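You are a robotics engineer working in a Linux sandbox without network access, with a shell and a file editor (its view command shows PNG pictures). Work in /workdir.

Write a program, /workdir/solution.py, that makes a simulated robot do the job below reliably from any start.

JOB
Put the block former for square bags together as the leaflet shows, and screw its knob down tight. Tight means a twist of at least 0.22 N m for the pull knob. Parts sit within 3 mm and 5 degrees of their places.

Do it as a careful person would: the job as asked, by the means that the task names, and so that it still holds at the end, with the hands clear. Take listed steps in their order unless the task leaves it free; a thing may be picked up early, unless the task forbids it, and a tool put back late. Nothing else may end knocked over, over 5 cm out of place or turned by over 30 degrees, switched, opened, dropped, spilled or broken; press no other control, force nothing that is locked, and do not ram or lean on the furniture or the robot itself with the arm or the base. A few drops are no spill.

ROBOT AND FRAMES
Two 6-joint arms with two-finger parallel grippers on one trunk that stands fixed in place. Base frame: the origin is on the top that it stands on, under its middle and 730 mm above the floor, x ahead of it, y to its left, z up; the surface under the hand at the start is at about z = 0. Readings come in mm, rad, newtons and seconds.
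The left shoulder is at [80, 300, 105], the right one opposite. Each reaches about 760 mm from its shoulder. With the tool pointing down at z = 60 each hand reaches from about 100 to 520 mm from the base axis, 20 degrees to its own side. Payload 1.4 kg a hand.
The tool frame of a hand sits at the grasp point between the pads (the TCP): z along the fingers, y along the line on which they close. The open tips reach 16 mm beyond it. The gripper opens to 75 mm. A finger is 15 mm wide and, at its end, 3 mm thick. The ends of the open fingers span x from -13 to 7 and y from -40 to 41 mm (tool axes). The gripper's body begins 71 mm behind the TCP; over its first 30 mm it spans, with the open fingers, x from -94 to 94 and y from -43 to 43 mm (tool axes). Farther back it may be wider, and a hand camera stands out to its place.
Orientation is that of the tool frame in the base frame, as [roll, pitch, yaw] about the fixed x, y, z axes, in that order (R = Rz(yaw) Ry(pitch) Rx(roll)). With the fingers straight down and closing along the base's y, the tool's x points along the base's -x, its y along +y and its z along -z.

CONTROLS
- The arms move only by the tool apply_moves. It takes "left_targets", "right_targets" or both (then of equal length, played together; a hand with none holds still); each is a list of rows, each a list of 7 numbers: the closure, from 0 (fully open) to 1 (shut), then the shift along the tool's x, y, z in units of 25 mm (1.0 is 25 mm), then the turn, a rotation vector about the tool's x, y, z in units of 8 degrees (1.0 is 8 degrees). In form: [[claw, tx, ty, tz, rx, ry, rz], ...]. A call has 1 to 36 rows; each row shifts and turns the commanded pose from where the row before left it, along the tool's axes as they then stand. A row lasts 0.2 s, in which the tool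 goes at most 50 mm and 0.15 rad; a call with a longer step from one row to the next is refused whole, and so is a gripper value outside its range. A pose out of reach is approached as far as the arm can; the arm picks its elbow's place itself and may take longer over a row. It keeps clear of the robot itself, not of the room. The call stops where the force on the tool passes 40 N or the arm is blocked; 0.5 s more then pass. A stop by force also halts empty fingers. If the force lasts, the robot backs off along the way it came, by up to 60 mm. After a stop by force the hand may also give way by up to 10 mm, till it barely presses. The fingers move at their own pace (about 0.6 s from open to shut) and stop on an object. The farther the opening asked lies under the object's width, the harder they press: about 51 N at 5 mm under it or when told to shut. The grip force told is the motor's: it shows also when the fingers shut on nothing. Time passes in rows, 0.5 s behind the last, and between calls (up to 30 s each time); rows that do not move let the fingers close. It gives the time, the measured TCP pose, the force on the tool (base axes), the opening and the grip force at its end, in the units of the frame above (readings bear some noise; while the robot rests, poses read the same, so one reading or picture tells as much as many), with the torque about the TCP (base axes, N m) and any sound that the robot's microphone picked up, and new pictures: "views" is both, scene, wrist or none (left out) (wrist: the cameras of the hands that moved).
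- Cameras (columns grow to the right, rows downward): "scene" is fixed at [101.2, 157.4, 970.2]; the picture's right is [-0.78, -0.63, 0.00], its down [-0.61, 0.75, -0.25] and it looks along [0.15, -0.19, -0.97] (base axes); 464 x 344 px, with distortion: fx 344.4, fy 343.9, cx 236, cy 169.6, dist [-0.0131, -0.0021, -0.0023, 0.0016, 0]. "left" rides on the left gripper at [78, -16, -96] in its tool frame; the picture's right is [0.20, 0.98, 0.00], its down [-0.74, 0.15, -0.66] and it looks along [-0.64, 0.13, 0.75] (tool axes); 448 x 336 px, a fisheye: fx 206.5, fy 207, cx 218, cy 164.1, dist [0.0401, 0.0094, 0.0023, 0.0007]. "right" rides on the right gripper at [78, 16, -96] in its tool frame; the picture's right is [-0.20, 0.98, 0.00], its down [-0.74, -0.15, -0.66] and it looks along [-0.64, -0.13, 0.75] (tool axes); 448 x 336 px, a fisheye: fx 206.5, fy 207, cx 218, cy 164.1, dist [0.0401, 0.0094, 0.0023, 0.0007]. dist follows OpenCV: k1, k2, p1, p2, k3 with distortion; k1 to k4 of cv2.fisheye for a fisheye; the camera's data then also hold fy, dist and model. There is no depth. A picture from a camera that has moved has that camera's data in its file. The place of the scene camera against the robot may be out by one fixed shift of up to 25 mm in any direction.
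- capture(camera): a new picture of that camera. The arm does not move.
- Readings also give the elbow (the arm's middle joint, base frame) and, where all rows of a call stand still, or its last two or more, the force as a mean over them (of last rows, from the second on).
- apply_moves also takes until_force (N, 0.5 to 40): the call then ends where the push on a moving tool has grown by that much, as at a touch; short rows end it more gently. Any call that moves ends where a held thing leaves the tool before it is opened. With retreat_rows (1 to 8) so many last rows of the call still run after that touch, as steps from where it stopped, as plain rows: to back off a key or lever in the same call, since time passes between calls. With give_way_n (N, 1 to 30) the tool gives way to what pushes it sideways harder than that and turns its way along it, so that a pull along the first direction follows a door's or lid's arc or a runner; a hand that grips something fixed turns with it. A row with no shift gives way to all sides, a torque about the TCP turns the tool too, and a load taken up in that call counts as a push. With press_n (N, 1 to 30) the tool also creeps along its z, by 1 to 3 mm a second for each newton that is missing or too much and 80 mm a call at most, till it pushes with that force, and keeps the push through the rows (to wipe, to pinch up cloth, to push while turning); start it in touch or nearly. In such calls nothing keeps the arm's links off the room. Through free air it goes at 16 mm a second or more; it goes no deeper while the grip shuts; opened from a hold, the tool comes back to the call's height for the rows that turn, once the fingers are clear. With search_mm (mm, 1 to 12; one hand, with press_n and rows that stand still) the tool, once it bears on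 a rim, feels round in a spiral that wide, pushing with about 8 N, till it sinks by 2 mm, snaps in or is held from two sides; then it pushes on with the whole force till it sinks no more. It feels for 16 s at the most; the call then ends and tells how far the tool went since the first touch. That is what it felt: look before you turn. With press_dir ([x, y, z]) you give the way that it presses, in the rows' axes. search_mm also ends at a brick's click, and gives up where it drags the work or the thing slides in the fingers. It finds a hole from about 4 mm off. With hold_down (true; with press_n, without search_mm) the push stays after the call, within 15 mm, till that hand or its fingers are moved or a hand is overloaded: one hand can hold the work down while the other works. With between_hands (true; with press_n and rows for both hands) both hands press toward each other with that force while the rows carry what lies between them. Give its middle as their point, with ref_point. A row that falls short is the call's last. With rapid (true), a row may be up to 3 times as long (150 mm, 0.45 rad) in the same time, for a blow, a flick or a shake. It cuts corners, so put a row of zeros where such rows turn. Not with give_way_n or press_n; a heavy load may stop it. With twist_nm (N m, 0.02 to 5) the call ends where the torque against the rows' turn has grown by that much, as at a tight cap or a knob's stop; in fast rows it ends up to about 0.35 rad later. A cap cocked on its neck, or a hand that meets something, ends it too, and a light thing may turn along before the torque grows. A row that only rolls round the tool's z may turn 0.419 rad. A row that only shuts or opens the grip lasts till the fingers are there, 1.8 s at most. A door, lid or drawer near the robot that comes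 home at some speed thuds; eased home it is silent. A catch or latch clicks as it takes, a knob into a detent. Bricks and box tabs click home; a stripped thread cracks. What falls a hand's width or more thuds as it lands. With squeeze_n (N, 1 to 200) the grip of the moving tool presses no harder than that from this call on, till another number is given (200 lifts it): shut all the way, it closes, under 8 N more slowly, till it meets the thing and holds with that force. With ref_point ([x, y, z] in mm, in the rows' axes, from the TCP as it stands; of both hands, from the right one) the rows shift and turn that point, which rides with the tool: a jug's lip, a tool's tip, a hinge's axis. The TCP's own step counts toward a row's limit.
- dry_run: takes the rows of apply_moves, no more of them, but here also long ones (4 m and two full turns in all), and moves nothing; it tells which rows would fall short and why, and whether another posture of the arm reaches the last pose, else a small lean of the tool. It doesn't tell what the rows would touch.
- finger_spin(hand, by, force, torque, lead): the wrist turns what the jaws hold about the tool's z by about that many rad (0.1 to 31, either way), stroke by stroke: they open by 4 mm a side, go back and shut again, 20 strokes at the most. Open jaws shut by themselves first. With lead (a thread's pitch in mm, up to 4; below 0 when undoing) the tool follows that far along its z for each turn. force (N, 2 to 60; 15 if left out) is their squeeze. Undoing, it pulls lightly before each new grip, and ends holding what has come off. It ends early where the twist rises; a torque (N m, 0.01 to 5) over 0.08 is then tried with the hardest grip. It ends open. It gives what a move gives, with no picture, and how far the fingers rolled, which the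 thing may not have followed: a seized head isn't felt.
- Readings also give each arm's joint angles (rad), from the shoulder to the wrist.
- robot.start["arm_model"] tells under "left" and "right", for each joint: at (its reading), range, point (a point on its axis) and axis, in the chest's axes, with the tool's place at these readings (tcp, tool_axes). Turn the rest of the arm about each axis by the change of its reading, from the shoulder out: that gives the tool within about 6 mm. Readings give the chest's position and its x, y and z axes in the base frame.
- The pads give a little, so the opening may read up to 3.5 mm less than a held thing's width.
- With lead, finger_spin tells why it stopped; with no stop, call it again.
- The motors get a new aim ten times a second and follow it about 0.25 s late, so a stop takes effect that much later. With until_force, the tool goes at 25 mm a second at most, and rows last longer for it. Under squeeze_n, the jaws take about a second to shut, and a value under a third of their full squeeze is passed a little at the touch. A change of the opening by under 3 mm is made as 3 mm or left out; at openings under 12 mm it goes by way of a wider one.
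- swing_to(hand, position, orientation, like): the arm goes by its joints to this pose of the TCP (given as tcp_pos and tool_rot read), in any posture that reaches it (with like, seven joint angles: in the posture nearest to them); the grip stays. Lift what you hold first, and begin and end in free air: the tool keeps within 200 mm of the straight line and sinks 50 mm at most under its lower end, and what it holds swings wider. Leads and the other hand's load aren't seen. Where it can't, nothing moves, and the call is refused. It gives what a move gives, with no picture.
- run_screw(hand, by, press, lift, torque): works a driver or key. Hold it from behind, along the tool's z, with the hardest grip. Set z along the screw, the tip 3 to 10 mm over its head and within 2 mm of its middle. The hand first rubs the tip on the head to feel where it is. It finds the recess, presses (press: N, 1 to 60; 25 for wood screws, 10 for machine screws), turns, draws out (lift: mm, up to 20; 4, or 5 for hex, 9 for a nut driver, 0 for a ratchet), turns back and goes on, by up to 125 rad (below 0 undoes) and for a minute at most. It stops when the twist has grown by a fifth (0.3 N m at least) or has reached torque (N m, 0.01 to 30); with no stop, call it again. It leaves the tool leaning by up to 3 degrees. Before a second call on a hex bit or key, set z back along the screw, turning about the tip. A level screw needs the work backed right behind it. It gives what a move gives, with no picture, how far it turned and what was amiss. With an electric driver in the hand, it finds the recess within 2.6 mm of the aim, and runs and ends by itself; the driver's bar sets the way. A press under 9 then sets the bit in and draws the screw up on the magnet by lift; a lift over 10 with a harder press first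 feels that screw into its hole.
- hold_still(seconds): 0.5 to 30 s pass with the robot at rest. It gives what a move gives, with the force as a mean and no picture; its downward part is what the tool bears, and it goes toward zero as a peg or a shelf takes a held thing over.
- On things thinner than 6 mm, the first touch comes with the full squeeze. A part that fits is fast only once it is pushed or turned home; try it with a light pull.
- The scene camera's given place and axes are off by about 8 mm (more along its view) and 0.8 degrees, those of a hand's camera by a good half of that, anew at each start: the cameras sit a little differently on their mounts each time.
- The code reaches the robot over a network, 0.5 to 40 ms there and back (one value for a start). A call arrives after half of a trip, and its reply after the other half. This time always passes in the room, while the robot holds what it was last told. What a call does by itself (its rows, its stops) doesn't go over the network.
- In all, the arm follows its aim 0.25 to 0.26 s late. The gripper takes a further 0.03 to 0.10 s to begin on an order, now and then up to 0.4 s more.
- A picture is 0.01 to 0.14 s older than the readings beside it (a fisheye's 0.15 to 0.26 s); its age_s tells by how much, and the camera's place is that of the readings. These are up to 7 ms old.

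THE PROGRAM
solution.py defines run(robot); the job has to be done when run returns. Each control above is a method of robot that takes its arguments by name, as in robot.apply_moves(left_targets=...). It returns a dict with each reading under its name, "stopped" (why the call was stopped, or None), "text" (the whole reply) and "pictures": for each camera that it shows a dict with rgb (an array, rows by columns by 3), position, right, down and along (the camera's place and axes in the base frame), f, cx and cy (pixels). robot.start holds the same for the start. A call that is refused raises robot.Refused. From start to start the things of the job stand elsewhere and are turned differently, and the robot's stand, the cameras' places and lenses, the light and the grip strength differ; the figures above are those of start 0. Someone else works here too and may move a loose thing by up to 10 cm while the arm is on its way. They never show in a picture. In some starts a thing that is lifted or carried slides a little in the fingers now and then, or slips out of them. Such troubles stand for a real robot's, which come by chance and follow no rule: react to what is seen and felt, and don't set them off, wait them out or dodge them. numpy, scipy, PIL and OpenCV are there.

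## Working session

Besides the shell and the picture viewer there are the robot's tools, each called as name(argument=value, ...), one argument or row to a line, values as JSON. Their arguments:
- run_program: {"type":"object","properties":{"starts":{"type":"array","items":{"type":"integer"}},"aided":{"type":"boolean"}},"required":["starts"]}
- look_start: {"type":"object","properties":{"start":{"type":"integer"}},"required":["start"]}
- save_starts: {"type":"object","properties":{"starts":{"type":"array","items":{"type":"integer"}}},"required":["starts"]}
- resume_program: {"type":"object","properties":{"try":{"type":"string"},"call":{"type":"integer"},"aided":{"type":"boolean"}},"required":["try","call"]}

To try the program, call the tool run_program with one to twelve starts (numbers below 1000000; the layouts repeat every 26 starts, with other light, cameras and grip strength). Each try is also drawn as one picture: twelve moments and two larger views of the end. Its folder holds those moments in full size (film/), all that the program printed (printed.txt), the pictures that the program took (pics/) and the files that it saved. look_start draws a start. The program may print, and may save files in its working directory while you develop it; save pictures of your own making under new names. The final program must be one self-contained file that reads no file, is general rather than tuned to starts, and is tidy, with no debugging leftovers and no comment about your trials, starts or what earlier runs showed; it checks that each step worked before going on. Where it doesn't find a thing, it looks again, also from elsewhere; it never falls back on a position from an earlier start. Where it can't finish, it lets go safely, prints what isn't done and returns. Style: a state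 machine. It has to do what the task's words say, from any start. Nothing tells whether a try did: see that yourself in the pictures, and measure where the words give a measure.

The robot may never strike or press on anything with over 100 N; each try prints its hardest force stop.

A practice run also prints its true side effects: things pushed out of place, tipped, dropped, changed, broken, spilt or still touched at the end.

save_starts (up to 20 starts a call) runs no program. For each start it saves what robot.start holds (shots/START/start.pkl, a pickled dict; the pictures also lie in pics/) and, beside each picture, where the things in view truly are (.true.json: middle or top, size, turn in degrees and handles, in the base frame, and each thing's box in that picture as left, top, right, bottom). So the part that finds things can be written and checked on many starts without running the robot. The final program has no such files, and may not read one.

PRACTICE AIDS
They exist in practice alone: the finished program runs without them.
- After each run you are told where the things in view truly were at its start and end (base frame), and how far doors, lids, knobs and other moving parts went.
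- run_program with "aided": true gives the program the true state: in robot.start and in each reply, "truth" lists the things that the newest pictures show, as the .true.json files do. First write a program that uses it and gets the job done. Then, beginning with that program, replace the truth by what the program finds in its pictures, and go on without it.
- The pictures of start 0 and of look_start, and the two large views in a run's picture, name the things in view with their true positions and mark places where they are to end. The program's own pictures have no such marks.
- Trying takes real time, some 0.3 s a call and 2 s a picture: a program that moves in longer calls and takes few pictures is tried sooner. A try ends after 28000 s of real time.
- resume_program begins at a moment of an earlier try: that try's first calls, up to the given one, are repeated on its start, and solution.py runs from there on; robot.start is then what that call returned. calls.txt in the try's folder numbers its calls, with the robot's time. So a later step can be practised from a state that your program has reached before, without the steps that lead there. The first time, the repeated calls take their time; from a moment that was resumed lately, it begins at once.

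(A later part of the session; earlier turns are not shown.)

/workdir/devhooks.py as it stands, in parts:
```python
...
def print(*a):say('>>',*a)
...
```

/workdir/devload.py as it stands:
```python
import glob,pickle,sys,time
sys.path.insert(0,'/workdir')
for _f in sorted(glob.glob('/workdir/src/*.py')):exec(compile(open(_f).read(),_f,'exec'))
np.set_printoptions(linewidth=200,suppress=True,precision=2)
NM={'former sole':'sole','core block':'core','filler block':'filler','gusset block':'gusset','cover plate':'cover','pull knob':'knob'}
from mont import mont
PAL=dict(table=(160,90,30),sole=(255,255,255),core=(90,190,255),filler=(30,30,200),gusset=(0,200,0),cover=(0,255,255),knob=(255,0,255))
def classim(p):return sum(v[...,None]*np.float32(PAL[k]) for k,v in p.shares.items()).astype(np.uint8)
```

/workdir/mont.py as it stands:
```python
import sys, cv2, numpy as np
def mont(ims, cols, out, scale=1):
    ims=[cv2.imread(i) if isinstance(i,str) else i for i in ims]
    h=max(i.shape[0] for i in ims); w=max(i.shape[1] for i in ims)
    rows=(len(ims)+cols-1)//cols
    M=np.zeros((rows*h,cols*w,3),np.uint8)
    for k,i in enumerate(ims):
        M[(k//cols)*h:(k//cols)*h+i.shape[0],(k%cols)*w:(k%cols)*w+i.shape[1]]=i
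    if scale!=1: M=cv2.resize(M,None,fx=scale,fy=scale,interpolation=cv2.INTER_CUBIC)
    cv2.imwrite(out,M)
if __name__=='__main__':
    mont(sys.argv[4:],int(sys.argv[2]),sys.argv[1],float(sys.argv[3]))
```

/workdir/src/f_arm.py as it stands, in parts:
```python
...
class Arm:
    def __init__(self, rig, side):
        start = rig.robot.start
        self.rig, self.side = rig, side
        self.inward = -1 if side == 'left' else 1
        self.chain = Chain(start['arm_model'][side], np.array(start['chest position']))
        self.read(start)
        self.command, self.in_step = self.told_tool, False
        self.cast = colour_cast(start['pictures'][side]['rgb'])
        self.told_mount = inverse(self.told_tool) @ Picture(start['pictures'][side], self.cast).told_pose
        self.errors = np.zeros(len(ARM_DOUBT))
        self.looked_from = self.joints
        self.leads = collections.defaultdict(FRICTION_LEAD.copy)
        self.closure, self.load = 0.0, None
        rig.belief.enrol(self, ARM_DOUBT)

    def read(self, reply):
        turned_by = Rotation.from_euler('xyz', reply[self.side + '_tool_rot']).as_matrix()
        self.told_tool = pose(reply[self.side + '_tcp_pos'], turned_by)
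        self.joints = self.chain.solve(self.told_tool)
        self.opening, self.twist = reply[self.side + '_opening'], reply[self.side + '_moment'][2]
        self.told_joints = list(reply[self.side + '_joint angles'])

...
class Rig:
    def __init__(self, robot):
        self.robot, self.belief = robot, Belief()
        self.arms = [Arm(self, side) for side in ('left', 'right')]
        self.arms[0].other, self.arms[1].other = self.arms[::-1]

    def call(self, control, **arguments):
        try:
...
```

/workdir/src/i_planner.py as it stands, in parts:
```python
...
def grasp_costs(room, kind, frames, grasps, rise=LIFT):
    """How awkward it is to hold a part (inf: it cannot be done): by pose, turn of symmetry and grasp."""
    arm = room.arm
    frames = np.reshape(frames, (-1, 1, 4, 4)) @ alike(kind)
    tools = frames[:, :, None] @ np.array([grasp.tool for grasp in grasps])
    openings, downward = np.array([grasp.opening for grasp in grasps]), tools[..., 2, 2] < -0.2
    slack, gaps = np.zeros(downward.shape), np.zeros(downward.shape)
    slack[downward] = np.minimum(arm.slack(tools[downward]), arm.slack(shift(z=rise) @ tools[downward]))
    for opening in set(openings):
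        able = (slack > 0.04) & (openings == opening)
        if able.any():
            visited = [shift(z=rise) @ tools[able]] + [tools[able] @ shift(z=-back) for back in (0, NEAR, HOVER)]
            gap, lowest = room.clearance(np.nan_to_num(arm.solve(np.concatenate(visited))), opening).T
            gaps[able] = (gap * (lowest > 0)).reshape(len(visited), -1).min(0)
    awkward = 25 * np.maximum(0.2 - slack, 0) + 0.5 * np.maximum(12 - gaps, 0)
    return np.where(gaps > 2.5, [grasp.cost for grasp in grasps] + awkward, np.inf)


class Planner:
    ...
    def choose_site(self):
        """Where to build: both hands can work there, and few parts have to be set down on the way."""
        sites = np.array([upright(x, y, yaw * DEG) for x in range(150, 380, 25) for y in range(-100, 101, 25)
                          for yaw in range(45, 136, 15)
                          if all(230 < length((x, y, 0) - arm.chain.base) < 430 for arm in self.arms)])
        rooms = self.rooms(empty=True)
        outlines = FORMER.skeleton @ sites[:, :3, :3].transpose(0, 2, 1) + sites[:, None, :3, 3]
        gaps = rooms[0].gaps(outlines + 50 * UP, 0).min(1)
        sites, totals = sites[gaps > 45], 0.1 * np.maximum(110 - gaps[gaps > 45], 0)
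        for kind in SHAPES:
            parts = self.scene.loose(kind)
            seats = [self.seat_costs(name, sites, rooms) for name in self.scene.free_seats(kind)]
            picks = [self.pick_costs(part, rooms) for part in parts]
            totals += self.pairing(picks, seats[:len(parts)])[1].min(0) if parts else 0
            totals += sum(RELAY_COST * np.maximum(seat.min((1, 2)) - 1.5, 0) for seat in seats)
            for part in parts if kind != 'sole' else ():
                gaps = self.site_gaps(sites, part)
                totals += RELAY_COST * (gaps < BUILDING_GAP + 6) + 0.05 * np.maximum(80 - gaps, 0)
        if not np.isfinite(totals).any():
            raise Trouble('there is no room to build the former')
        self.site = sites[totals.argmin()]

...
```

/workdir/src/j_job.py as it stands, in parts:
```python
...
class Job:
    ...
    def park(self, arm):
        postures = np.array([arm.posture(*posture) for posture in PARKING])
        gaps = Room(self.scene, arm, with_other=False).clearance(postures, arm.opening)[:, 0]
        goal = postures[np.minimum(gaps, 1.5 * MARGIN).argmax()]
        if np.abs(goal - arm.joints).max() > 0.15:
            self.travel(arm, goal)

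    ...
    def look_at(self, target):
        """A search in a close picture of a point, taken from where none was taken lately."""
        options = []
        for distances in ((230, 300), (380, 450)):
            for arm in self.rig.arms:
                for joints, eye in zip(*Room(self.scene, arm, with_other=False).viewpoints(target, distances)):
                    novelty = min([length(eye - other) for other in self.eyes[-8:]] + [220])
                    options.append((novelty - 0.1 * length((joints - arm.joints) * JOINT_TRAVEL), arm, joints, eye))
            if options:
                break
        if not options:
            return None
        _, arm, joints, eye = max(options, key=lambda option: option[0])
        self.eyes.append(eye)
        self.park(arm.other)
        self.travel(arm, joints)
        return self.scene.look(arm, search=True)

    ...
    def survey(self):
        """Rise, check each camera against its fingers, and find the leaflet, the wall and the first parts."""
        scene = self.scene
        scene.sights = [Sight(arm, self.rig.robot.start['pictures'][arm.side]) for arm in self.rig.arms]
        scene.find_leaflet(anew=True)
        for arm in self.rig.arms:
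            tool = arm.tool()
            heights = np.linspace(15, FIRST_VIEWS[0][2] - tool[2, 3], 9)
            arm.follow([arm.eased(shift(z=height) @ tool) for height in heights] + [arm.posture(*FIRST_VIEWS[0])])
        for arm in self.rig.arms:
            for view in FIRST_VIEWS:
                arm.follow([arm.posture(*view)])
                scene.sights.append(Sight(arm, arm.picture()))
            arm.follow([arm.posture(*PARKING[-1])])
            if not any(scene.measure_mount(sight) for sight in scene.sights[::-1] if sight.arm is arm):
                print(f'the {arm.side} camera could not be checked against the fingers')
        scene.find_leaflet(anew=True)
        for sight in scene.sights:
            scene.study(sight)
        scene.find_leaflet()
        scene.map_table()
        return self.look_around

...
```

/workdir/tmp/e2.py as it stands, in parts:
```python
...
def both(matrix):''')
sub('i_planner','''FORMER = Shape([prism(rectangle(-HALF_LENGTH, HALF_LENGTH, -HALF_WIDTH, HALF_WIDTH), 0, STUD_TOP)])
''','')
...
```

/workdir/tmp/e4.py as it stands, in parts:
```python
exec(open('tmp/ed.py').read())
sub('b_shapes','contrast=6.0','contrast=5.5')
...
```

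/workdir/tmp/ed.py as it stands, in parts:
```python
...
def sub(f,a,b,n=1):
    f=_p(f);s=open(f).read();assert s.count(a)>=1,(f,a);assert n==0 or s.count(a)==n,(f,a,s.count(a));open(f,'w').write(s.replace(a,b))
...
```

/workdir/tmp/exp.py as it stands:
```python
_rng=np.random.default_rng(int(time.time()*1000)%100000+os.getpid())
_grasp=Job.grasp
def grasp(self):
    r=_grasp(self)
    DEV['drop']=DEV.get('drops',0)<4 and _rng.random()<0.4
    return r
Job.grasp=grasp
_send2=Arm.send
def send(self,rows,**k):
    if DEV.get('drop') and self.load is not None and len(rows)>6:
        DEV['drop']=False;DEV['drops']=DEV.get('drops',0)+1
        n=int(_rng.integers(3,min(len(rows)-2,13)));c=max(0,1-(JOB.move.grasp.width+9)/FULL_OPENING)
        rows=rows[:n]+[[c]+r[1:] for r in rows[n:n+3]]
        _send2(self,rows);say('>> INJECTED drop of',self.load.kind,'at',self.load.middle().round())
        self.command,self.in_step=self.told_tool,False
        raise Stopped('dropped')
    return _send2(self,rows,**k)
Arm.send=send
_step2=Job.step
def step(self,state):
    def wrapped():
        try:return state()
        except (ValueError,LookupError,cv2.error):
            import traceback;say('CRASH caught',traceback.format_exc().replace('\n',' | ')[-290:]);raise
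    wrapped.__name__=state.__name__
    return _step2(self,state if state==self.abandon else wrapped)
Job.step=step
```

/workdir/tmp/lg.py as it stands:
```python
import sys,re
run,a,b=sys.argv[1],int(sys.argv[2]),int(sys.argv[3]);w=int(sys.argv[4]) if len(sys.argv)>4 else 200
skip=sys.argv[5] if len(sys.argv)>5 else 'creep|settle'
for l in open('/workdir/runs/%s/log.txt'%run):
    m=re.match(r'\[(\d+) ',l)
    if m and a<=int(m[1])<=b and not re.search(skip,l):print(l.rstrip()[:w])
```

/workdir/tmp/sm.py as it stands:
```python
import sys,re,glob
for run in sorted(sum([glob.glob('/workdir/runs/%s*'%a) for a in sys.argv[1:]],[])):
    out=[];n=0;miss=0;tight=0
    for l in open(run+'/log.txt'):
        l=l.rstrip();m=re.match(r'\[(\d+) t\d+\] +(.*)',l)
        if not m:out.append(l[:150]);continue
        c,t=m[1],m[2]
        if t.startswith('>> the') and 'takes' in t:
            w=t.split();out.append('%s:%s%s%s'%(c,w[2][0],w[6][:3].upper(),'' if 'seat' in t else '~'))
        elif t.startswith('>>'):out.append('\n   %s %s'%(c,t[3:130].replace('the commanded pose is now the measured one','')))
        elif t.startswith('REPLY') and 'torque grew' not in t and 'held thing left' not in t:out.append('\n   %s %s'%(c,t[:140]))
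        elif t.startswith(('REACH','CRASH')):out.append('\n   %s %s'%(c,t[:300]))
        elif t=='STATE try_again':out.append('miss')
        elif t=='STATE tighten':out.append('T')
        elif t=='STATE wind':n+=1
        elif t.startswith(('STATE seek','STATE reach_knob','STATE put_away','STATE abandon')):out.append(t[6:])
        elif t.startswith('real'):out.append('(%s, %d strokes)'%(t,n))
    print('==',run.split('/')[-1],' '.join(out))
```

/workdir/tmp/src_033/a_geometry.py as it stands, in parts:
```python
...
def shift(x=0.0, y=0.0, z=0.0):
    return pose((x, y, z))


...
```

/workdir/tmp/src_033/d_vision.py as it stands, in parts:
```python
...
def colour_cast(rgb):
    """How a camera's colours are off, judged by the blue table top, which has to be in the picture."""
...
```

```bash
cd /workdir && sed -n 301,570p src/j_job.py; cat devhooks.py
```

```text
    def aim(self):
        kind, toward_camera = self.part.kind, (self.seat_turn @ inverse(self.part.frame))[:2, 0]
        if kind in DOVETAILED:
            return AIMS[self.misses] + (OUTWARD, 0)
        return 1.4 * AIMS[self.misses] + CORE_ALLOWANCE * toward_camera * (kind == 'core')

    def bring(self):
        """Hold the part beside its seat, where one picture shows both."""
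        arm, seat = self.arm, SEATS[self.move.seat]
        room = Room(self.scene, arm)

        def ease(offset):
            joints = np.nan_to_num(arm.solve(self.over_seat(seat.slide + 12, offset)))
            return min(arm.chain.slack(joints), 0.15) + min(room.clearance(joints[None], arm.opening, self.part)[0, 0], 15) / 100

        beside = max((0, 60.0), (0, -60.0), key=ease)
        self.scene.jostle(1.5, 1.0)
        sights = []
        for height in (seat.slide + 30, seat.slide + 12):
            self.travel(arm, arm.eased(self.over_seat(height, beside)))
            sights.append(self.check_load())
        if not any(map(self.scene.former_in, sights)):
            raise Trouble('the former is not seen where it should be')
        arm.creep([self.over_seat(seat.slide + 26, offset) for offset in (beside, self.aim())], pace=14.0)
        return self.align

    def align(self):
        arm, seat = self.arm, SEATS[self.move.seat]
        arm.creep([self.over_seat(seat.slide + 14, self.aim())])
        for _ in range(6):
            arm.settle(self.over_seat(seat.slide + GAP, self.aim()), 0.5, self.foot())
            if self.check_load().former_missed:
                return self.try_again
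            if arm.miss(self.over_seat(seat.slide + GAP, self.aim()), self.foot()) < 0.8:
                break
        return self.start_thread if seat.kind == 'knob' else self.insert

    def foot(self):
        """The middle of the held part's lower end, in the tool frame."""
        return (self.part.frame @ inverse(self.seat_turn))[:3, 3]

    def height_left(self):
        return carry(self.arm.tool(), self.foot())[2] - SEATS[self.move.seat].place[2, 3]

    def has_entered(self):
        """Whether the held part is down in its guide, and neither on its rim nor beside it."""
        if self.move.seat in (None, 'sole'):
            return False
        seat, held = SEATS[self.move.seat], inverse(self.seat_frame()) @ self.part.where() @ inverse(self.seat_turn)
        beside = length(carry(held, seat.slide / 2 * UP)[:2]) > (6.3 if seat.kind in DOVETAILED else 12)
        return not beside and held[2, 3] < seat.slide - (-1 if seat.kind == 'knob' else 12)

    def insert(self):
        """Feel the part in, slide it down, and on the way steer it to its place on the sole."""
        arm, seat, foot = self.arm, SEATS[self.move.seat], self.foot()
        entry = seat.slide - np.array([2, 7, 12, 18])
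        heights = [*entry[entry > 5], *np.arange(entry[-1] - 13, 8, -13.0), 3, -2, -7]
        depths = [seat.slide - height for height in heights if height < self.height_left() + 2]
        poses = [self.over_seat(seat.slide - depth, self.aim() * np.interp(depth, (8, 25), (1, 0)),
                                np.interp(depth / seat.slide, (0.25, 0.8), (0, 1))) for depth in depths]
        lead, feeling = arm.lead.copy(), sum(depth <= 18 for depth in depths)
        if not feeling or arm.creep(poses[:feeling], foot, 4.0, 0.001, 2.0):
            arm.creep(poses[feeling:], foot, 5.0, 0.002)
        if 4 < self.height_left() < seat.slide - 8:
            arm.relax()
            tool, left = arm.tool(), self.height_left()
            arm.creep([shift(z=-drop) @ tool for drop in np.linspace(6, left + 6, int(left / 10) + 2)], foot, 8.0, 0.0)
        arm.lead[:] = lead
        if self.height_left() < seat.slide - 12:
            self.scene.jostle(2.0, 1.5)
            self.scene.look(arm)
        return self.release if self.has_entered() else self.try_again

    def try_again(self):
        self.misses += 1
        tool, rise = self.arm.tool(), max(SEATS[self.move.seat].slide - self.height_left(), 0) + 10
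        self.arm.creep([shift(z=height) @ tool for height in np.arange(rise, 0, -18)[::-1]])
        self.scene.jostle(3.0, 2.0)
        if self.misses >= len(AIMS):
            raise Trouble(f'the {self.part.kind} does not go in')
        return self.bring

    # Screwing the knob down
    def on_knob(self, angle, height=None):
        """The tool pose that holds the knob, turned by this angle about the stud."""
        height = max(SEATS['knob'].slide - 0.5 - THREAD_PITCH * self.wound / (2 * np.pi), 0) if height is None else height
        return self.seat_frame() @ upright(0, 0, angle, height) @ self.seat_turn @ self.grip

    def knob_angle(self):
        return yaw_of(inverse(self.seat_frame()) @ self.arm.tool() @ inverse(self.seat_turn @ self.grip))

    def strokes(self, arm):
        """The clockwise strokes, as runs of angles, that an arm can make with ease."""
        angles = np.arange(360, -360, -6) * DEG
        joints = np.nan_to_num(arm.solve(np.array([self.on_knob(angle) for angle in angles])))
        gaps = Room(self.scene, arm, self.scene.loose(), with_other=False).clearance(joints, KNOB_OPENING)[:, 0]
        able = (arm.chain.slack(joints) > 0.09) & (gaps > 10)
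        return [angles[run] for run in np.split(np.arange(len(able)), np.flatnonzero(np.diff(able)) + 1) if able[run[0]]]

    def longest_stroke(self):
        options = [(arm, run) for arm in (self.arm, self.arm.other) for run in self.strokes(arm) if len(run) > 5]
        if not options:
            raise Trouble('the knob cannot be turned where the former stands')
        return max(options, key=lambda option: min(len(option[1]), STROKE))

    def swing(self):
        """The middle part of the stroke in which the hand now is."""
        now = self.knob_angle()
        run = min(self.strokes(self.arm), key=lambda run: np.abs(run - now).min(), default=np.array([now]))
        spare = max(len(run) - STROKE, 0) // 2
        return run[spare:len(run) - spare]

    def start_thread(self):
        """Set the knob on the stud and turn it; if the thread has taken, it holds against a light pull."""
        arm, top, aim = self.arm, SEATS['knob'].slide, pose(self.seat_frame()[:3, :2] @ self.aim())
        self.grip, self.wound = inverse(self.part.frame), 0.0
        arm.creep([aim @ self.on_knob(0, top + gap) for gap in (2, -1, -3)], learning=0.001, pace=2.0)
        angles = np.linspace(0, min(self.swing()[-1], -20 * DEG), 12)
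        arm.sweep([aim @ self.on_knob(angle, top - 1) for angle in angles], push=4.0)
        arm.relax()
        before = arm.tool()
        arm.creep([shift(z=7) @ before], learning=0.0)
        if arm.tool()[2, 3] - before[2, 3] > 4.0:
            return self.try_again
        arm.creep([before], learning=0.0)
        self.let_knob_go()
        self.scene.let_go(arm, 'knob')
        self.grip, self.wound = KNOB_GRIP, -angles[-1]
        return self.wind

    def reach_knob(self):
        """Come back, with open jaws, to the knob that stands on the stud."""
        self.grip = KNOB_GRIP
        self.arm, angles = self.longest_stroke()
        arm, angle = self.arm, angles[len(angles) // 2]
        self.park(arm.other)
        arm.set_opening(KNOB_OPENING)
        self.travel(arm, arm.eased(self.on_knob(angle) @ shift(z=-HOVER)))
        self.scene.jostle(3.0, 3.0)
        if not self.scene.former_in(self.scene.look(arm)):
            raise Trouble('the former is not seen where it should be')
        if not arm.creep([self.on_knob(angle) @ shift(z=-back) for back in (NEAR, 20, 10, 2)], give=7.0):
            raise Trouble('the hand met something on its way to the knob')
        return self.wind

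    def let_knob_go(self):
        self.arm.relax()
        self.arm.set_opening(KNOB_OPENING)
        self.arm.get_in_step()

    def grip_knob(self, angle):
        """Swing the open jaws back round the knob, see where the former now stands, and shut them."""
        arm = self.arm
        now = angle - (angle - self.knob_angle() + 1) % (2 * np.pi) + 1
        arm.sweep([shift(z=2) @ self.on_knob(each) for each in np.linspace(now, angle, 14)])
        self.scene.jostle(2.0, 3.0)
        if not self.scene.former_in(self.scene.look(arm)):
            raise Trouble('the former is not seen under the hand')
        arm.settle(self.on_knob(angle), 1.5, np.zeros(3))
        arm.set_opening(0.0)
        if abs(arm.opening - self.move.grasp.width) > 3:
            raise Trouble('the jaws did not shut on the knob')

    def wind(self):
        """One stroke of the knob, bearing down in the last turns; a growing twist means that it is home."""
        arm, angles = self.arm, self.swing()
        push = np.interp(self.wound / (2 * np.pi), (2, 4), (3.0, 13.0))
        if len(angles) <= min(len(self.longest_stroke()[1]), STROKE) / 2:
            self.back_off(arm)
            return self.reach_knob
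        self.grip_knob(angles[0])
        try:
            for run, options in ((angles[:3], {}), (angles[2:], {'twist_nm': 0.14})):
                arm.sweep([self.on_knob(angle) for angle in run], push, **options)
                snug = arm.twist > IDLE_TWIST + 0.14
                if snug:
                    break
        except Stopped:
            snug = True
        self.wound += max(abs(wrap(angles[0] - self.knob_angle())), 15 * DEG)
        self.let_knob_go()
        if self.wound > 2 * np.pi * (SEATS['knob'].slide / THREAD_PITCH + 4):
            raise Trouble('the knob turns without coming down')
        return self.tighten if snug else self.wind

    def tighten(self):
        """Bearing down keeps the former from turning along until the twist is high enough."""
        arm, angles = self.arm, self.swing()
        angle, push = angles[len(angles) // 3], 10.0
        self.grip_knob(angle)
        for count in range(12):
            arm.sweep([self.on_knob(angle - step * DEG) for step in range(4)], push)
            angle -= 3 * DEG
            if arm.twist > IDLE_TWIST + TIGHT_TWIST or count > 3 and arm.twist < IDLE_TWIST + 0.08:
                break
            push = min(push + 2.5, 25.0)
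        self.twist = arm.twist - IDLE_TWIST
        self.let_knob_go()
        if self.twist < TIGHT_TWIST:
            return self.wind
        self.back_off(arm)
        self.scene.jostle(2.0, 3.0)
        self.scene.look(arm)
        return self.finish

    # When something has gone wrong
    def recover(self):
        """Find out whether the hand still holds its part, and get it free of things."""
        arm, part = self.arm, self.part
        self.scene.shaken = True
        arm.get_in_step()
        if not part:
            return self.seek
        self.planner.shun(self.move, 3.0)
        if arm.load:
            arm.set_opening(0.0)
            if arm.opening > self.move.grasp.width - 8:
                return self.release if self.has_entered() else self.put_away
            print(f'the {part.kind} has slipped out of the hand')
            self.scene.let_go(arm)
            if self.scene.seated and footprint_gap(FORMER, self.scene.seated['sole'].frame, part.middle()) < 5:
                self.scene.forget(part)
        arm.relax()
        arm.set_opening(self.move.grasp.opening)
        self.back_off(arm)
        return self.review

    def put_away(self):
        self.move = self.planner.put_away(self.part, self.arm, self.move.grasp)
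        self.arm.creep([shift(z=15) @ self.arm.tool()])
        return self.set_down

    def review(self):
        """Look from several sides at where the part should be; if it is not seen there, it is not there."""
        scene, part, seen = self.scene, self.part, False
        self.focus = part.middle()
        if scene.seated:
            scene.jostle(3.0, 2.0)
        for _ in range(4):
            sight = self.look_at(self.focus)
            seen |= sight is not None and part.sight is sight
            if not scene.missing() and (seen or part not in scene.parts):
                break
        if not seen:
            scene.forget(part)
        return self.plan

    def abandon(self):
        """Nothing else works: lower what the hand holds until it bears, and let go."""
        arm, tool = self.arm, self.arm.tool()
        if arm.load and tool[2, 3] > 25:
            arm.creep([shift(z=-drop) @ tool for drop in np.arange(8, tool[2, 3] - 15, 8)], give=6.0)
        arm.relax()
        arm.set_opening(FULL_OPENING)
        self.back_off(arm)

    def finish(self):
        for arm in (self.arm, self.arm.other):
            self.park(arm)


def run(robot):
    job = Job(robot)
    job.run(job.survey)
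import os,builtins
_T0=time.time();_LAY=pickle.load(open('/workdir/tmp/layouts.pkl','rb'))
DEV=dict(n=0,truth=None,t=0,calls=0,save=True,verbose=True)
def say(*a):
    with open('log.txt','a') as f:builtins.print('[%d t%.0f]'%(DEV['calls'],DEV['t']),*a,file=f)
def print(*a):say('>>',*a)
_call=Rig.call
def call(self,control,**k):
    r=_call(self,control,**k);DEV['calls']+=1;DEV['t']=r['t'];DEV['last']=r
    if r.get('pictures') and r.get('truth') is not None:DEV['truth']=r['truth']
    if 'out of reach' in r['text']:say('REACH',[l for l in r['text'].split('\n') if 'reach' in l])
    if r['stopped'] or r.get('sound') or r.get('sounds') or 'heard' in r['text'] or 'sound' in r['text']:say('REPLY',control,r['stopped'],[l for l in r['text'].split('\n') if 'heard' in l])
    return r
Rig.call=call
_follow=Scene.follow;_locate=Sight.locate
def locate(self,*a,**k):
    m=_locate(self,*a,**k);DEV['m']=m;return m
Sight.locate=locate
def follow(self,sight,part,cs):
    DEV['m']=None;res=_follow(self,sight,part,cs);m=DEV['m']
    if m is not None and (part.holder or part.seat or m.range<260):DEV.setdefault('log',[]).append('%s%s%s s%.2f c%.2f u%.0f'%(part.kind[:3],'*' if part.holder else '=' if part.seat else '','' if part.sight is sight else ' FAIL',m.support,m.colour,m.surprise))
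    return res
Scene.follow=follow
_admit=Scene.admit
def admit(self,sight,kind,m,cs):
    b=list(self.parts);_admit(self,sight,kind,m,cs);p=self.parts[-1]
    if p.match is m:DEV.setdefault('log',[]).append('%s %s%s up%s s%.2f c%.2f r%.0f'%('RE' if p in b else 'NEW',kind[:3],p.middle().round().astype(int).tolist(),p.frame[2,:3].round(1).tolist(),m.support,m.colour,m.range))
Scene.admit=admit
_forget=Scene.forget
def forget(self,part):say('  FORGET',part.kind,part.middle().round(),part.seat);_forget(self,part)
Scene.forget=forget
_ff=Scene.find_former
def find_former(self,s,cs,*a):
    b=self.seated['sole'].frame;_ff(self,s,cs,*a)
    if b is not self.seated['sole'].frame or not self.former_in(s):say('  FIND_FORMER',self.former_in(s),step_between(b,self.seated['sole'].frame)*[1,1,1,57,57,57])
Scene.find_former=find_former
_look=Scene.look;_pic=Arm.picture
def picture(self):
    p=_pic(self);DEV['pic']=p;return p
Arm.picture=picture
def draw(scene,s,rgb):
    im=cv2.resize(np.ascontiguousarray(rgb[...,::-1]),None,fx=2,fy=2,interpolation=cv2.INTER_CUBIC)
    im=np.clip(im*min(2.5,140/max(np.median(im),1)),0,255).astype(np.uint8)
    for p in scene.parts:
        v=EdgeView(s,p.shape,s.frame_of(p),scene.bodies(s,p)+[s.own_hand()])
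        for x in v.pixels:cv2.circle(im,tuple(int(round((c*2+.5)*4)) for c in x),4,(0,255,0) if p.sight is s else (0,0,255),-1,cv2.LINE_AA,2)
    return im
def look(self,arm,search=False):
    DEV['log']=[];s=_look(self,arm,search);DEV['n']+=1
    if DEV['save']:cv2.imwrite('dbg_%03d.jpg'%DEV['n'],draw(self,s,DEV['pic']['rgb']),[cv2.IMWRITE_JPEG_QUALITY,85])
    extra=''
    if DEV.get('dump',True):pickle.dump(dict(pic=DEV['pic'],cast=arm.cast,opening=arm.opening,mount=arm.mount(),camera=s.camera(),parts=[(p.kind,s.frame_of(p),p.holder is arm,p.seat,p.sight is s) for p in self.parts],truth=DEV['truth']),open('look_%03d.pkl'%DEV['n'],'wb'))
    if arm.load is not None and DEV['truth'] and JOB.move.seat not in(None,'sole') and SEATS[JOB.move.seat].anchor in self.seated:
        an=self.seated[SEATS[JOB.move.seat].anchor]
        def tr(p):
            c=[t for t in DEV['truth'] if NM.get(t['name'])==p.kind]
            return min(c,key=lambda t:length(p.middle()-t['centre'])) if c else None
        a,b=tr(an),tr(arm.load)
        if a and b and length((arm.load.middle()-an.middle())[:2])<130:
            Rm=an.frame[:3,:3].T;dy=a['yaw']*DEG-yaw_of(an.frame);Rt=Rm@rotation((0,0,-wrap(dy,SYMMETRY[an.kind])))
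            extra='est %s yaw %.1f | true %s yaw %.0f tilt %s'%((Rm@(arm.load.middle()-an.middle())).round(1),wrap(yaw_of(arm.load.where())-yaw_of(an.frame),np.pi)/DEG,(Rt@(np.array(b['centre'])-a['centre'])).round(1),(b['yaw']-a['yaw']+90)%180-90,b['tilt'])
    if DEV['verbose']:say('look',DEV['n'],arm.side[0],', '.join(DEV['log']),extra)
    return s
Scene.look=look
_settle=Arm.settle
def settle(self,goal,tol,point):
    DEV['gl']=[];DEV['point']=point;_settle(self,goal,tol,point)
    if DEV['verbose']:say('  settle miss %.1f'%self.miss(goal,point),' '.join('%g,%g,%g'%tuple(g) for g in DEV['gl']))
Arm.settle=settle
_creep=Arm.creep;_glide=Arm.glide
def glide(self,goal,*a,**k):
    _glide(self,goal,*a,**k);p=DEV.get('point',np.zeros(3));DEV.setdefault('gl',[]).append((carry(self.tool(),p)-carry(self.tool(goal),p)).round(1).tolist())
Arm.glide=glide
def creep(self,poses,point=np.zeros(3),*a,**k):
    DEV['gl']=[];DEV['point']=point;r=_creep(self,poses,point,*a,**k)
    if DEV['verbose']:say('  creep',r,len(poses),' '.join('%g,%g,%g'%tuple(g) for g in DEV['gl']))
    return r
Arm.creep=creep
_send=Arm.send;JL=[]
def send(self,rows,**k):
    b=self.joints;r=_send(self,rows,**k);JL.append(dict(side=self.side,before=b,after=self.joints,cmd=self.chain.solve(self.command),rows=len(rows),load=self.load and self.load.kind,tau=self.chain.gravity(self.joints),call=DEV['calls'],force=r[self.side+'_force'],moment=r[self.side+'_moment']));return r
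Arm.send=send

import types
_mod=types.ModuleType('devjob');sys.modules['devjob']=_mod
for _k,_v in list(globals().items()):
    if isinstance(_v,type) and _k in('Job','Rig','Arm','Chain','Belief','Scene','Part','Planner','Shape','Grasp','Move','Seat','Match','EdgeView','Picture','Sight'):
        _v.__module__='devjob';setattr(_mod,_k,_v)
class _P(pickle.Pickler):
    def persistent_id(self,o):
        if o is DEV.get('robot'):return 'robot'
        if isinstance(o,Sight):return 'none'
        if isinstance(o,Picture):return 'overview'
        if isinstance(o,Shape):
            for k,v in SHAPES.items():
                if v is o:return 'shape:'+k
class _U(pickle.Unpickler):
    def persistent_load(self,i):
        if i.startswith('shape:'):return SHAPES[i[6:]]
        if i=='overview':return Picture(DEV['overview'],colour_cast(DEV['overview']['rgb']))
        return DEV['robot'] if i=='robot' else None
def load_job(name,call,robot=None):
    DEV['robot']=robot or object();f=sorted(glob.glob('/workdir/runs/%s/job_%03d_*.pkl'%(name,call)))[-1]
    DEV['overview']=pickle.load(open('/workdir/runs/%s/overview.pkl'%name,'rb'))
    job,state,n=_U(open(f,'rb')).load();DEV['calls']=call;DEV['n']=n
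    return job,getattr(job,state)
_step=Job.step
def step(self,state):
    DEV['steps']=DEV.get('steps',0)+1
    if state.__name__!='survey':_P(open('job_%03d_%03d_%s.pkl'%(DEV['calls'],DEV['steps'],state.__name__),'wb')).dump((self,state.__name__,DEV['n']))
    if DEV['verbose']:say('STATE',state.__name__)
    nxt=_step(self,state);n=state.__name__
    if n=='insert' and self.arm.load:say('  inserted',self.part.kind,'left %.1f'%self.height_left(),'misses',self.misses)
    if n in('release','inspect','tighten') and self.scene.seated:say('  MISFIT',' '.join('%s%s'%(k[:1]+SEATS[k].kind[:3],self.scene.misfit(k).round(1).tolist()) for k in self.scene.seated if k!='sole'),'| TRUE',rel(DEV['truth'] or []))
    if n in('wind','tighten'):say('  wound %.0f twist %.2f'%(self.wound/DEG,self.twist))
    return nxt
exec(open('/workdir/tmp/ends.py').read().split("if __name__")[0])
Job.step=step
def begin(robot):
    global JOB
    DEV['robot']=robot
    if robot.start['t']>0.5:
        name,call=open('/workdir/tmp/resume.txt').read().split()[:2];JOB,state=load_job(name,int(call),robot)
    else:
        JOB=Job(robot);state=JOB.survey;DEV['overview']=robot.start['pictures']['scene']
    pickle.dump(DEV['overview'],open('overview.pkl','wb'))
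    return JOB,state
def run(robot):
    job,state=begin(robot)
    try:job.run(state)
    except Exception:
        import traceback;say('CRASH',traceback.format_exc());raise
    finally:pickle.dump(JL,open('joints.pkl','wb'))
    say('real %.0f s cpu %.0f'%(time.time()-_T0,time.process_time()))
```

```bash
cd /workdir && ls runs/036_start114/pics | head -20; python3 mont.py tmp/m.png 3 1 runs/036_start114/pics/000_*.png $(ls runs/036_start114/pics/*right.png | sed -n 2,4p); python3 tmp/lg.py 036_start114 0 60 200 | head -30
```

```text
000_left.json
000_left.png
000_right.json
000_right.png
000_scene.json
000_scene.png
005_left.json
005_left.png
007_left.json
007_left.png
011_right.json
011_right.png
013_right.json
013_right.png
[0 t0] STATE survey
[12 t20]   FORGET gusset [ 616. -733.   50.] None
[12 t20] STATE look_around
[14 t37] STATE plan
[14 t37] STATE seek
[14 t37] STATE plan
[14 t37] STATE seek
[14 t37] STATE plan
[14 t37] STATE seek
[14 t37] STATE plan
[14 t37] >> a sole is nowhere to be found
[14 t37] STATE finish
[14 t37] >> Not done: the sole is not in place; the core is not in place; the first filler is not in place; the second filler is not in place; the first gusset is not in place; the second gusset is no
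[14 t37] real 100 s cpu 17
```

View /workdir/tmp/m.png

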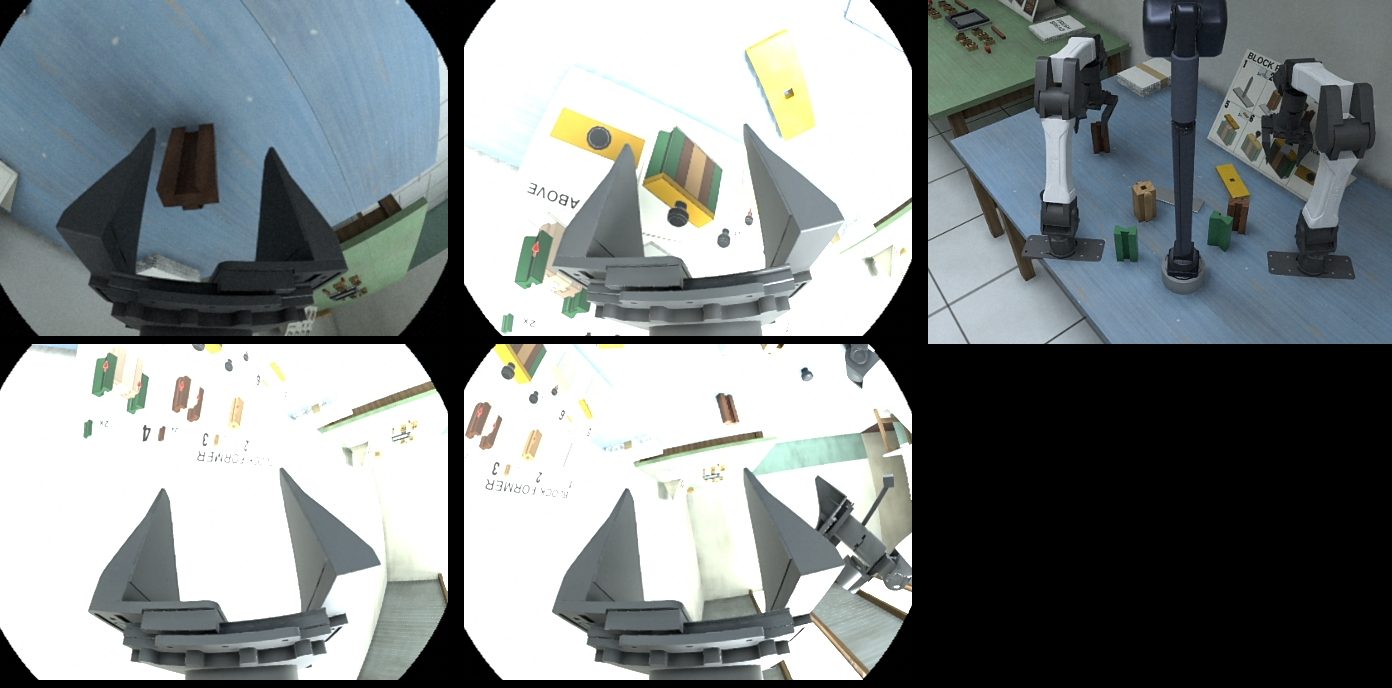

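```bash
cd /workdir && cp -r src tmp/src_036 && cat tmp/ed.py && python3 - <<'E'
exec(open('tmp/ed.py').read())
sub('f_arm',"""        self.cast = colour_cast(start['pictures'][side]['rgb'])
""","""        self.cast = colour_cast(start['pictures'][side]['rgb'])
        self.dazzled = np.mean(start['pictures'][side]['rgb'].min(2) > 245) > 0.4
""")
sub('f_arm',"""        self.arms[0].other, self.arms[1].other = self.arms[::-1]
""","""        self.arms[0].other, self.arms[1].other = self.arms[::-1]
        self.seeing = [arm for arm in self.arms if not arm.dazzled]
""")
sub('i_planner',"""    openings, downward = np.array([grasp.opening for grasp in grasps]), tools[..., 2, 2] < -0.2
    slack, gaps = np.zeros(downward.shape), np.zeros(downward.shape)
    slack[downward] = np.minimum(arm.slack(tools[downward]), arm.slack(shift(z=rise) @ tools[downward]))
""","""    openings, usable = np.array([grasp.opening for grasp in grasps]), (tools[..., 2, 2] < -0.2) & (not arm.dazzled)
    slack, gaps = np.zeros(usable.shape), np.zeros(usable.shape)
    slack[usable] = np.minimum(arm.slack(tools[usable]), arm.slack(shift(z=rise) @ tools[usable]))
""")
sub('i_planner',"""< 430 for arm in self.arms)])""","""< 430 for arm in self.scene.rig.seeing)])""")
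sub('j_job',"""            for arm in self.rig.arms:
                for joints, eye in zip""","""            for arm in self.rig.seeing:
                for joints, eye in zip""")
sub('j_job',"""[arm.side]) for arm in self.rig.arms]""","""[arm.side]) for arm in self.rig.seeing]""")
sub('j_job',"""        for arm in self.rig.arms:
            for view in FIRST_VIEWS:""","""        for arm in self.rig.seeing:
            for view in FIRST_VIEWS:""")
sub('j_job',"""        for arm in self.rig.arms:
            self.park(arm.other)
            for view in MORE_VIEWS:""","""        for arm in self.rig.seeing:
            self.park(arm.other)
            for view in MORE_VIEWS:""")
sub('j_job',"""(arm.chain.slack(joints) > 0.09) & (gaps > 10)""","""(arm.chain.slack(joints) > 0.09) & (gaps > 10) & (not arm.dazzled)""")
E
: > tmp/exp.py; cat tmp/x.py | head -40; python3 - <<'E'
import glob,numpy as np
from PIL import Image
v=[]
for f in glob.glob('/workdir/runs/*/pics/000_[lr]*.png')+glob.glob('/workdir/shots/*/pics/000_[lr]*.png'):
    a=np.array(Image.open(f).convert('RGB'));v.append(((a.min(2)>245).mean(),f))
v.sort(reverse=True);print(len(v));[print('%.2f'%x,f[9:]) for x,f in v[:8]]
E
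```

```text
def _p(f):return f if '.' in f else '/workdir/src/%s.py'%f
def sub(f,a,b,n=1):
    f=_p(f);s=open(f).read();assert s.count(a)>=1,(f,a);assert n==0 or s.count(a)==n,(f,a,s.count(a));open(f,'w').write(s.replace(a,b))
def between(f,a,b,new):
    f=_p(f);s=open(f).read();assert s.count(a)==1,(f,a,s.count(a));i=s.index(a);j=s.index(b,i+1) if b else len(s);open(f,'w').write(s[:i]+new+s[j:])
exec(open('/workdir/devload.py').read());exec(open('/workdir/devhooks.py').read())
def say(*a):pass
P=builtins.print
for run,c,kind in(('036_start115',390,'gusset'),('036_start121',422,'gusset'),('036_start119',91,'core'),('036_start116',236,'core')):
    job,st=load_job(run,c);sc=job.scene;pl=job.planner;pl.shunned.clear()
    part=sc.loose(kind)[0];P(run,part.middle().round(),'up',part.frame[2,:3].round(1),'len',part.frame[:2,2].round(2),'picks',np.isfinite(pl.pick_costs(part)).sum(1))
    G=grasps_for(kind)
    for room in pl.rooms(part):
        arm=room.arm;T=((part.frame@alike(kind))[:,None]@np.array([g.tool for g in G[1::2]])).reshape(-1,4,4);op=np.tile([g.opening for g in G[1::2]],len(alike(kind)))
        o=[]
        for t,w in zip(T,op):
            if t[2,2]<-.2 and arm.slack(t)>0.04:
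                c_,r=arm.balls(arm.solve(t)[None],w);g=room.gaps(c_,r)[0];o.append('l%.0f g%.0f(%d) low%.0f'%(np.degrees(np.arccos(-t[2,2])),g.min(),g.argmin(),(c_[0,:,2]-r).min()))
        P('  ',arm.side,o[:12])
296
0.64 runs/036_start114/pics/000_right.png
0.06 runs/025_start47/pics/000_right.png
0.03 runs/036_start116/pics/000_right.png
0.02 shots/30/pics/000_right.png
0.02 shots/4/pics/000_right.png
0.02 runs/025_start50/pics/000_right.png
0.01 shots/608/pics/000_right.png
0.01 shots/18/pics/000_right.png
```

run_program(
  starts=[114],
  aided=true,
)

```text
start 114: the program ran to its end; ended at 816 s after 437 calls; force stops 0; side effects: none; picture: runs/038_start114/film.png
truly, at the start (base frame, mm): former sole middle [253.0, 30.0, 63.0], turned 70.0 degrees; core block middle [190.0, 113.0, 50.0], turned -149.0 degrees; filler block middle [456.0, 280.0, 50.0], turned 11.0 degrees; gusset block middle [104.0, -82.0, 50.0], turned 155.0 degrees; filler block middle [161.0, -125.0, 50.0], turned -6.0 degrees; gusset block middle [45.0, 137.0, 50.0], turned 1.0 degrees; cover plate middle [337.0, -119.0, 6.0], turned -160.0 degrees; pull knob middle [216.0, 384.0, 18.0], turned -173.0 degrees; leaflet middle [462.0, -261.0, 133.0], turned -134.0 degrees
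truly, at the end (base frame, mm): former sole middle [381.0, 87.0, 63.0], turned 134.0 degrees; core block middle [381.0, 86.0, 56.0], turned -45.0 degrees; filler block middle [407.0, 62.0, 56.0], turned -45.0 degrees; gusset block middle [421.0, 46.0, 56.0], turned -45.0 degrees; filler block middle [357.0, 111.0, 56.0], turned 135.0 degrees; gusset block middle [342.0, 126.0, 56.0], turned 135.0 degrees; cover plate middle [382.0, 86.0, 112.0], turned 135.0 degrees; leaflet middle [462.0, -261.0, 133.0], turned -134.0 degrees
```

```bash
cd /workdir && python3 tmp/sm.py 038; python3 tmp/lg.py 038_start114 0 999 160 'look|creep|settle|STATE|inserted|MISFIT' | head -60; OMP_NUM_THREADS=1 python3 tmp/x.py
```

```text
== 038_start114 seek 40:lSOL 64:lCOR 111:lFIL 158:lFIL~ 183:lFIL 227:lGUS 271:lGUS~ 295:lGUS 341:lCOV 
   379 plan: the knob cannot be taken seek 
   381 plan: the knob cannot be taken seek 
   383 plan: the knob cannot be taken seek 
   385 plan: the knob cannot be taken seek 
   387 plan: the knob cannot be taken seek 
   389 plan: the knob cannot be taken seek 
   391 plan: the knob cannot be taken seek 
   393 plan: the knob cannot be taken seek 
   395 plan: the knob cannot be taken seek 
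   397 plan: the knob cannot be taken seek 
   399 plan: the knob cannot be taken seek 
   401 plan: the knob cannot be taken seek 
   403 plan: the knob cannot be taken seek 
   405 plan: the knob cannot be taken seek 
   407 plan: the knob cannot be taken seek 
   409 plan: the knob cannot be taken seek 
   411 plan: the knob cannot be taken seek 
   413 plan: the knob cannot be taken seek 
   415 plan: the knob cannot be taken seek 
   417 plan: the knob cannot be taken seek 
   419 plan: the knob cannot be taken seek 
   421 plan: the knob cannot be taken seek 
   423 plan: the knob cannot be taken seek 
   425 plan: the knob cannot be taken seek 
   428 Not done: the knob is not in place; the knob is not screwed down tight (real 786 s cpu 163, 0 strokes)
[40 t128] >> the left hand takes the sole to its seat
[64 t174] >> the left hand takes the core to its seat
[111 t248] >> the left hand takes the filler to its seat
[158 t320] >> the left hand takes the filler to a free spot
[175 t354]   FORGET gusset [  1. 119.  25.] None
[183 t364] >> the left hand takes the filler to its seat
[227 t445] >> the left hand takes the gusset to its seat
[271 t517] >> the left hand takes the gusset to a free spot
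[295 t557] >> the left hand takes the gusset to its seat
[341 t638] >> the left hand takes the cover to its seat
[379 t697] >> plan: the knob cannot be taken
[381 t701] >> plan: the knob cannot be taken
[383 t705] >> plan: the knob cannot be taken
[385 t710] >> plan: the knob cannot be taken
[387 t718] >> plan: the knob cannot be taken
[389 t722] >> plan: the knob cannot be taken
[391 t726] >> plan: the knob cannot be taken
[393 t730] >> plan: the knob cannot be taken
[395 t733] >> plan: the knob cannot be taken
[397 t738] >> plan: the knob cannot be taken
[399 t745] >> plan: the knob cannot be taken
[401 t750] >> plan: the knob cannot be taken
[403 t755] >> plan: the knob cannot be taken
[405 t762] >> plan: the knob cannot be taken
[407 t766] >> plan: the knob cannot be taken
[409 t770] >> plan: the knob cannot be taken
[411 t773] >> plan: the knob cannot be taken
[413 t776] >> plan: the knob cannot be taken
[415 t779] >> plan: the knob cannot be taken
[417 t783] >> plan: the knob cannot be taken
[419 t790] >> plan: the knob cannot be taken
[421 t796] >> plan: the knob cannot be taken
[423 t804] >> plan: the knob cannot be taken
[425 t808] >> plan: the knob cannot be taken
[428 t816] >> Not done: the knob is not in place; the knob is not screwed down tight
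[428 t816] real 786 s cpu 163Traceback (most recent call last):
  File "/workdir/tmp/x.py", line 6, in <module>
    part=sc.loose(kind)[0];P(run,part.middle().round(),'up',part.frame[2,:3].round(1),'len',part.frame[:2,2].round(2),'picks',np.isfinite(pl.pick_costs(part)).sum(1))
                                                                                                                                          ~~~~~~~~~~~~~^^^^^^
  File "/workdir/src/i_planner.py", line 101, in pick_costs
    return np.array([grasp_costs(room, part.kind, part.frame, grasps)[0].min(0) + self.shunned[part.kind, room.arm]
                     ~~~~~~~~~~~^^^^^^^^^^^^^^^^^^^^^^^^^^^^^^^^^^^^^
  File "/workdir/src/i_planner.py", line 69, in grasp_costs
    openings, usable = np.array([grasp.opening for grasp in grasps]), (tools[..., 2, 2] < -0.2) & (not arm.dazzled)
                                                                                                       ^^^^^^^^^^^
AttributeError: 'Arm' object has no attribute 'dazzled'
```

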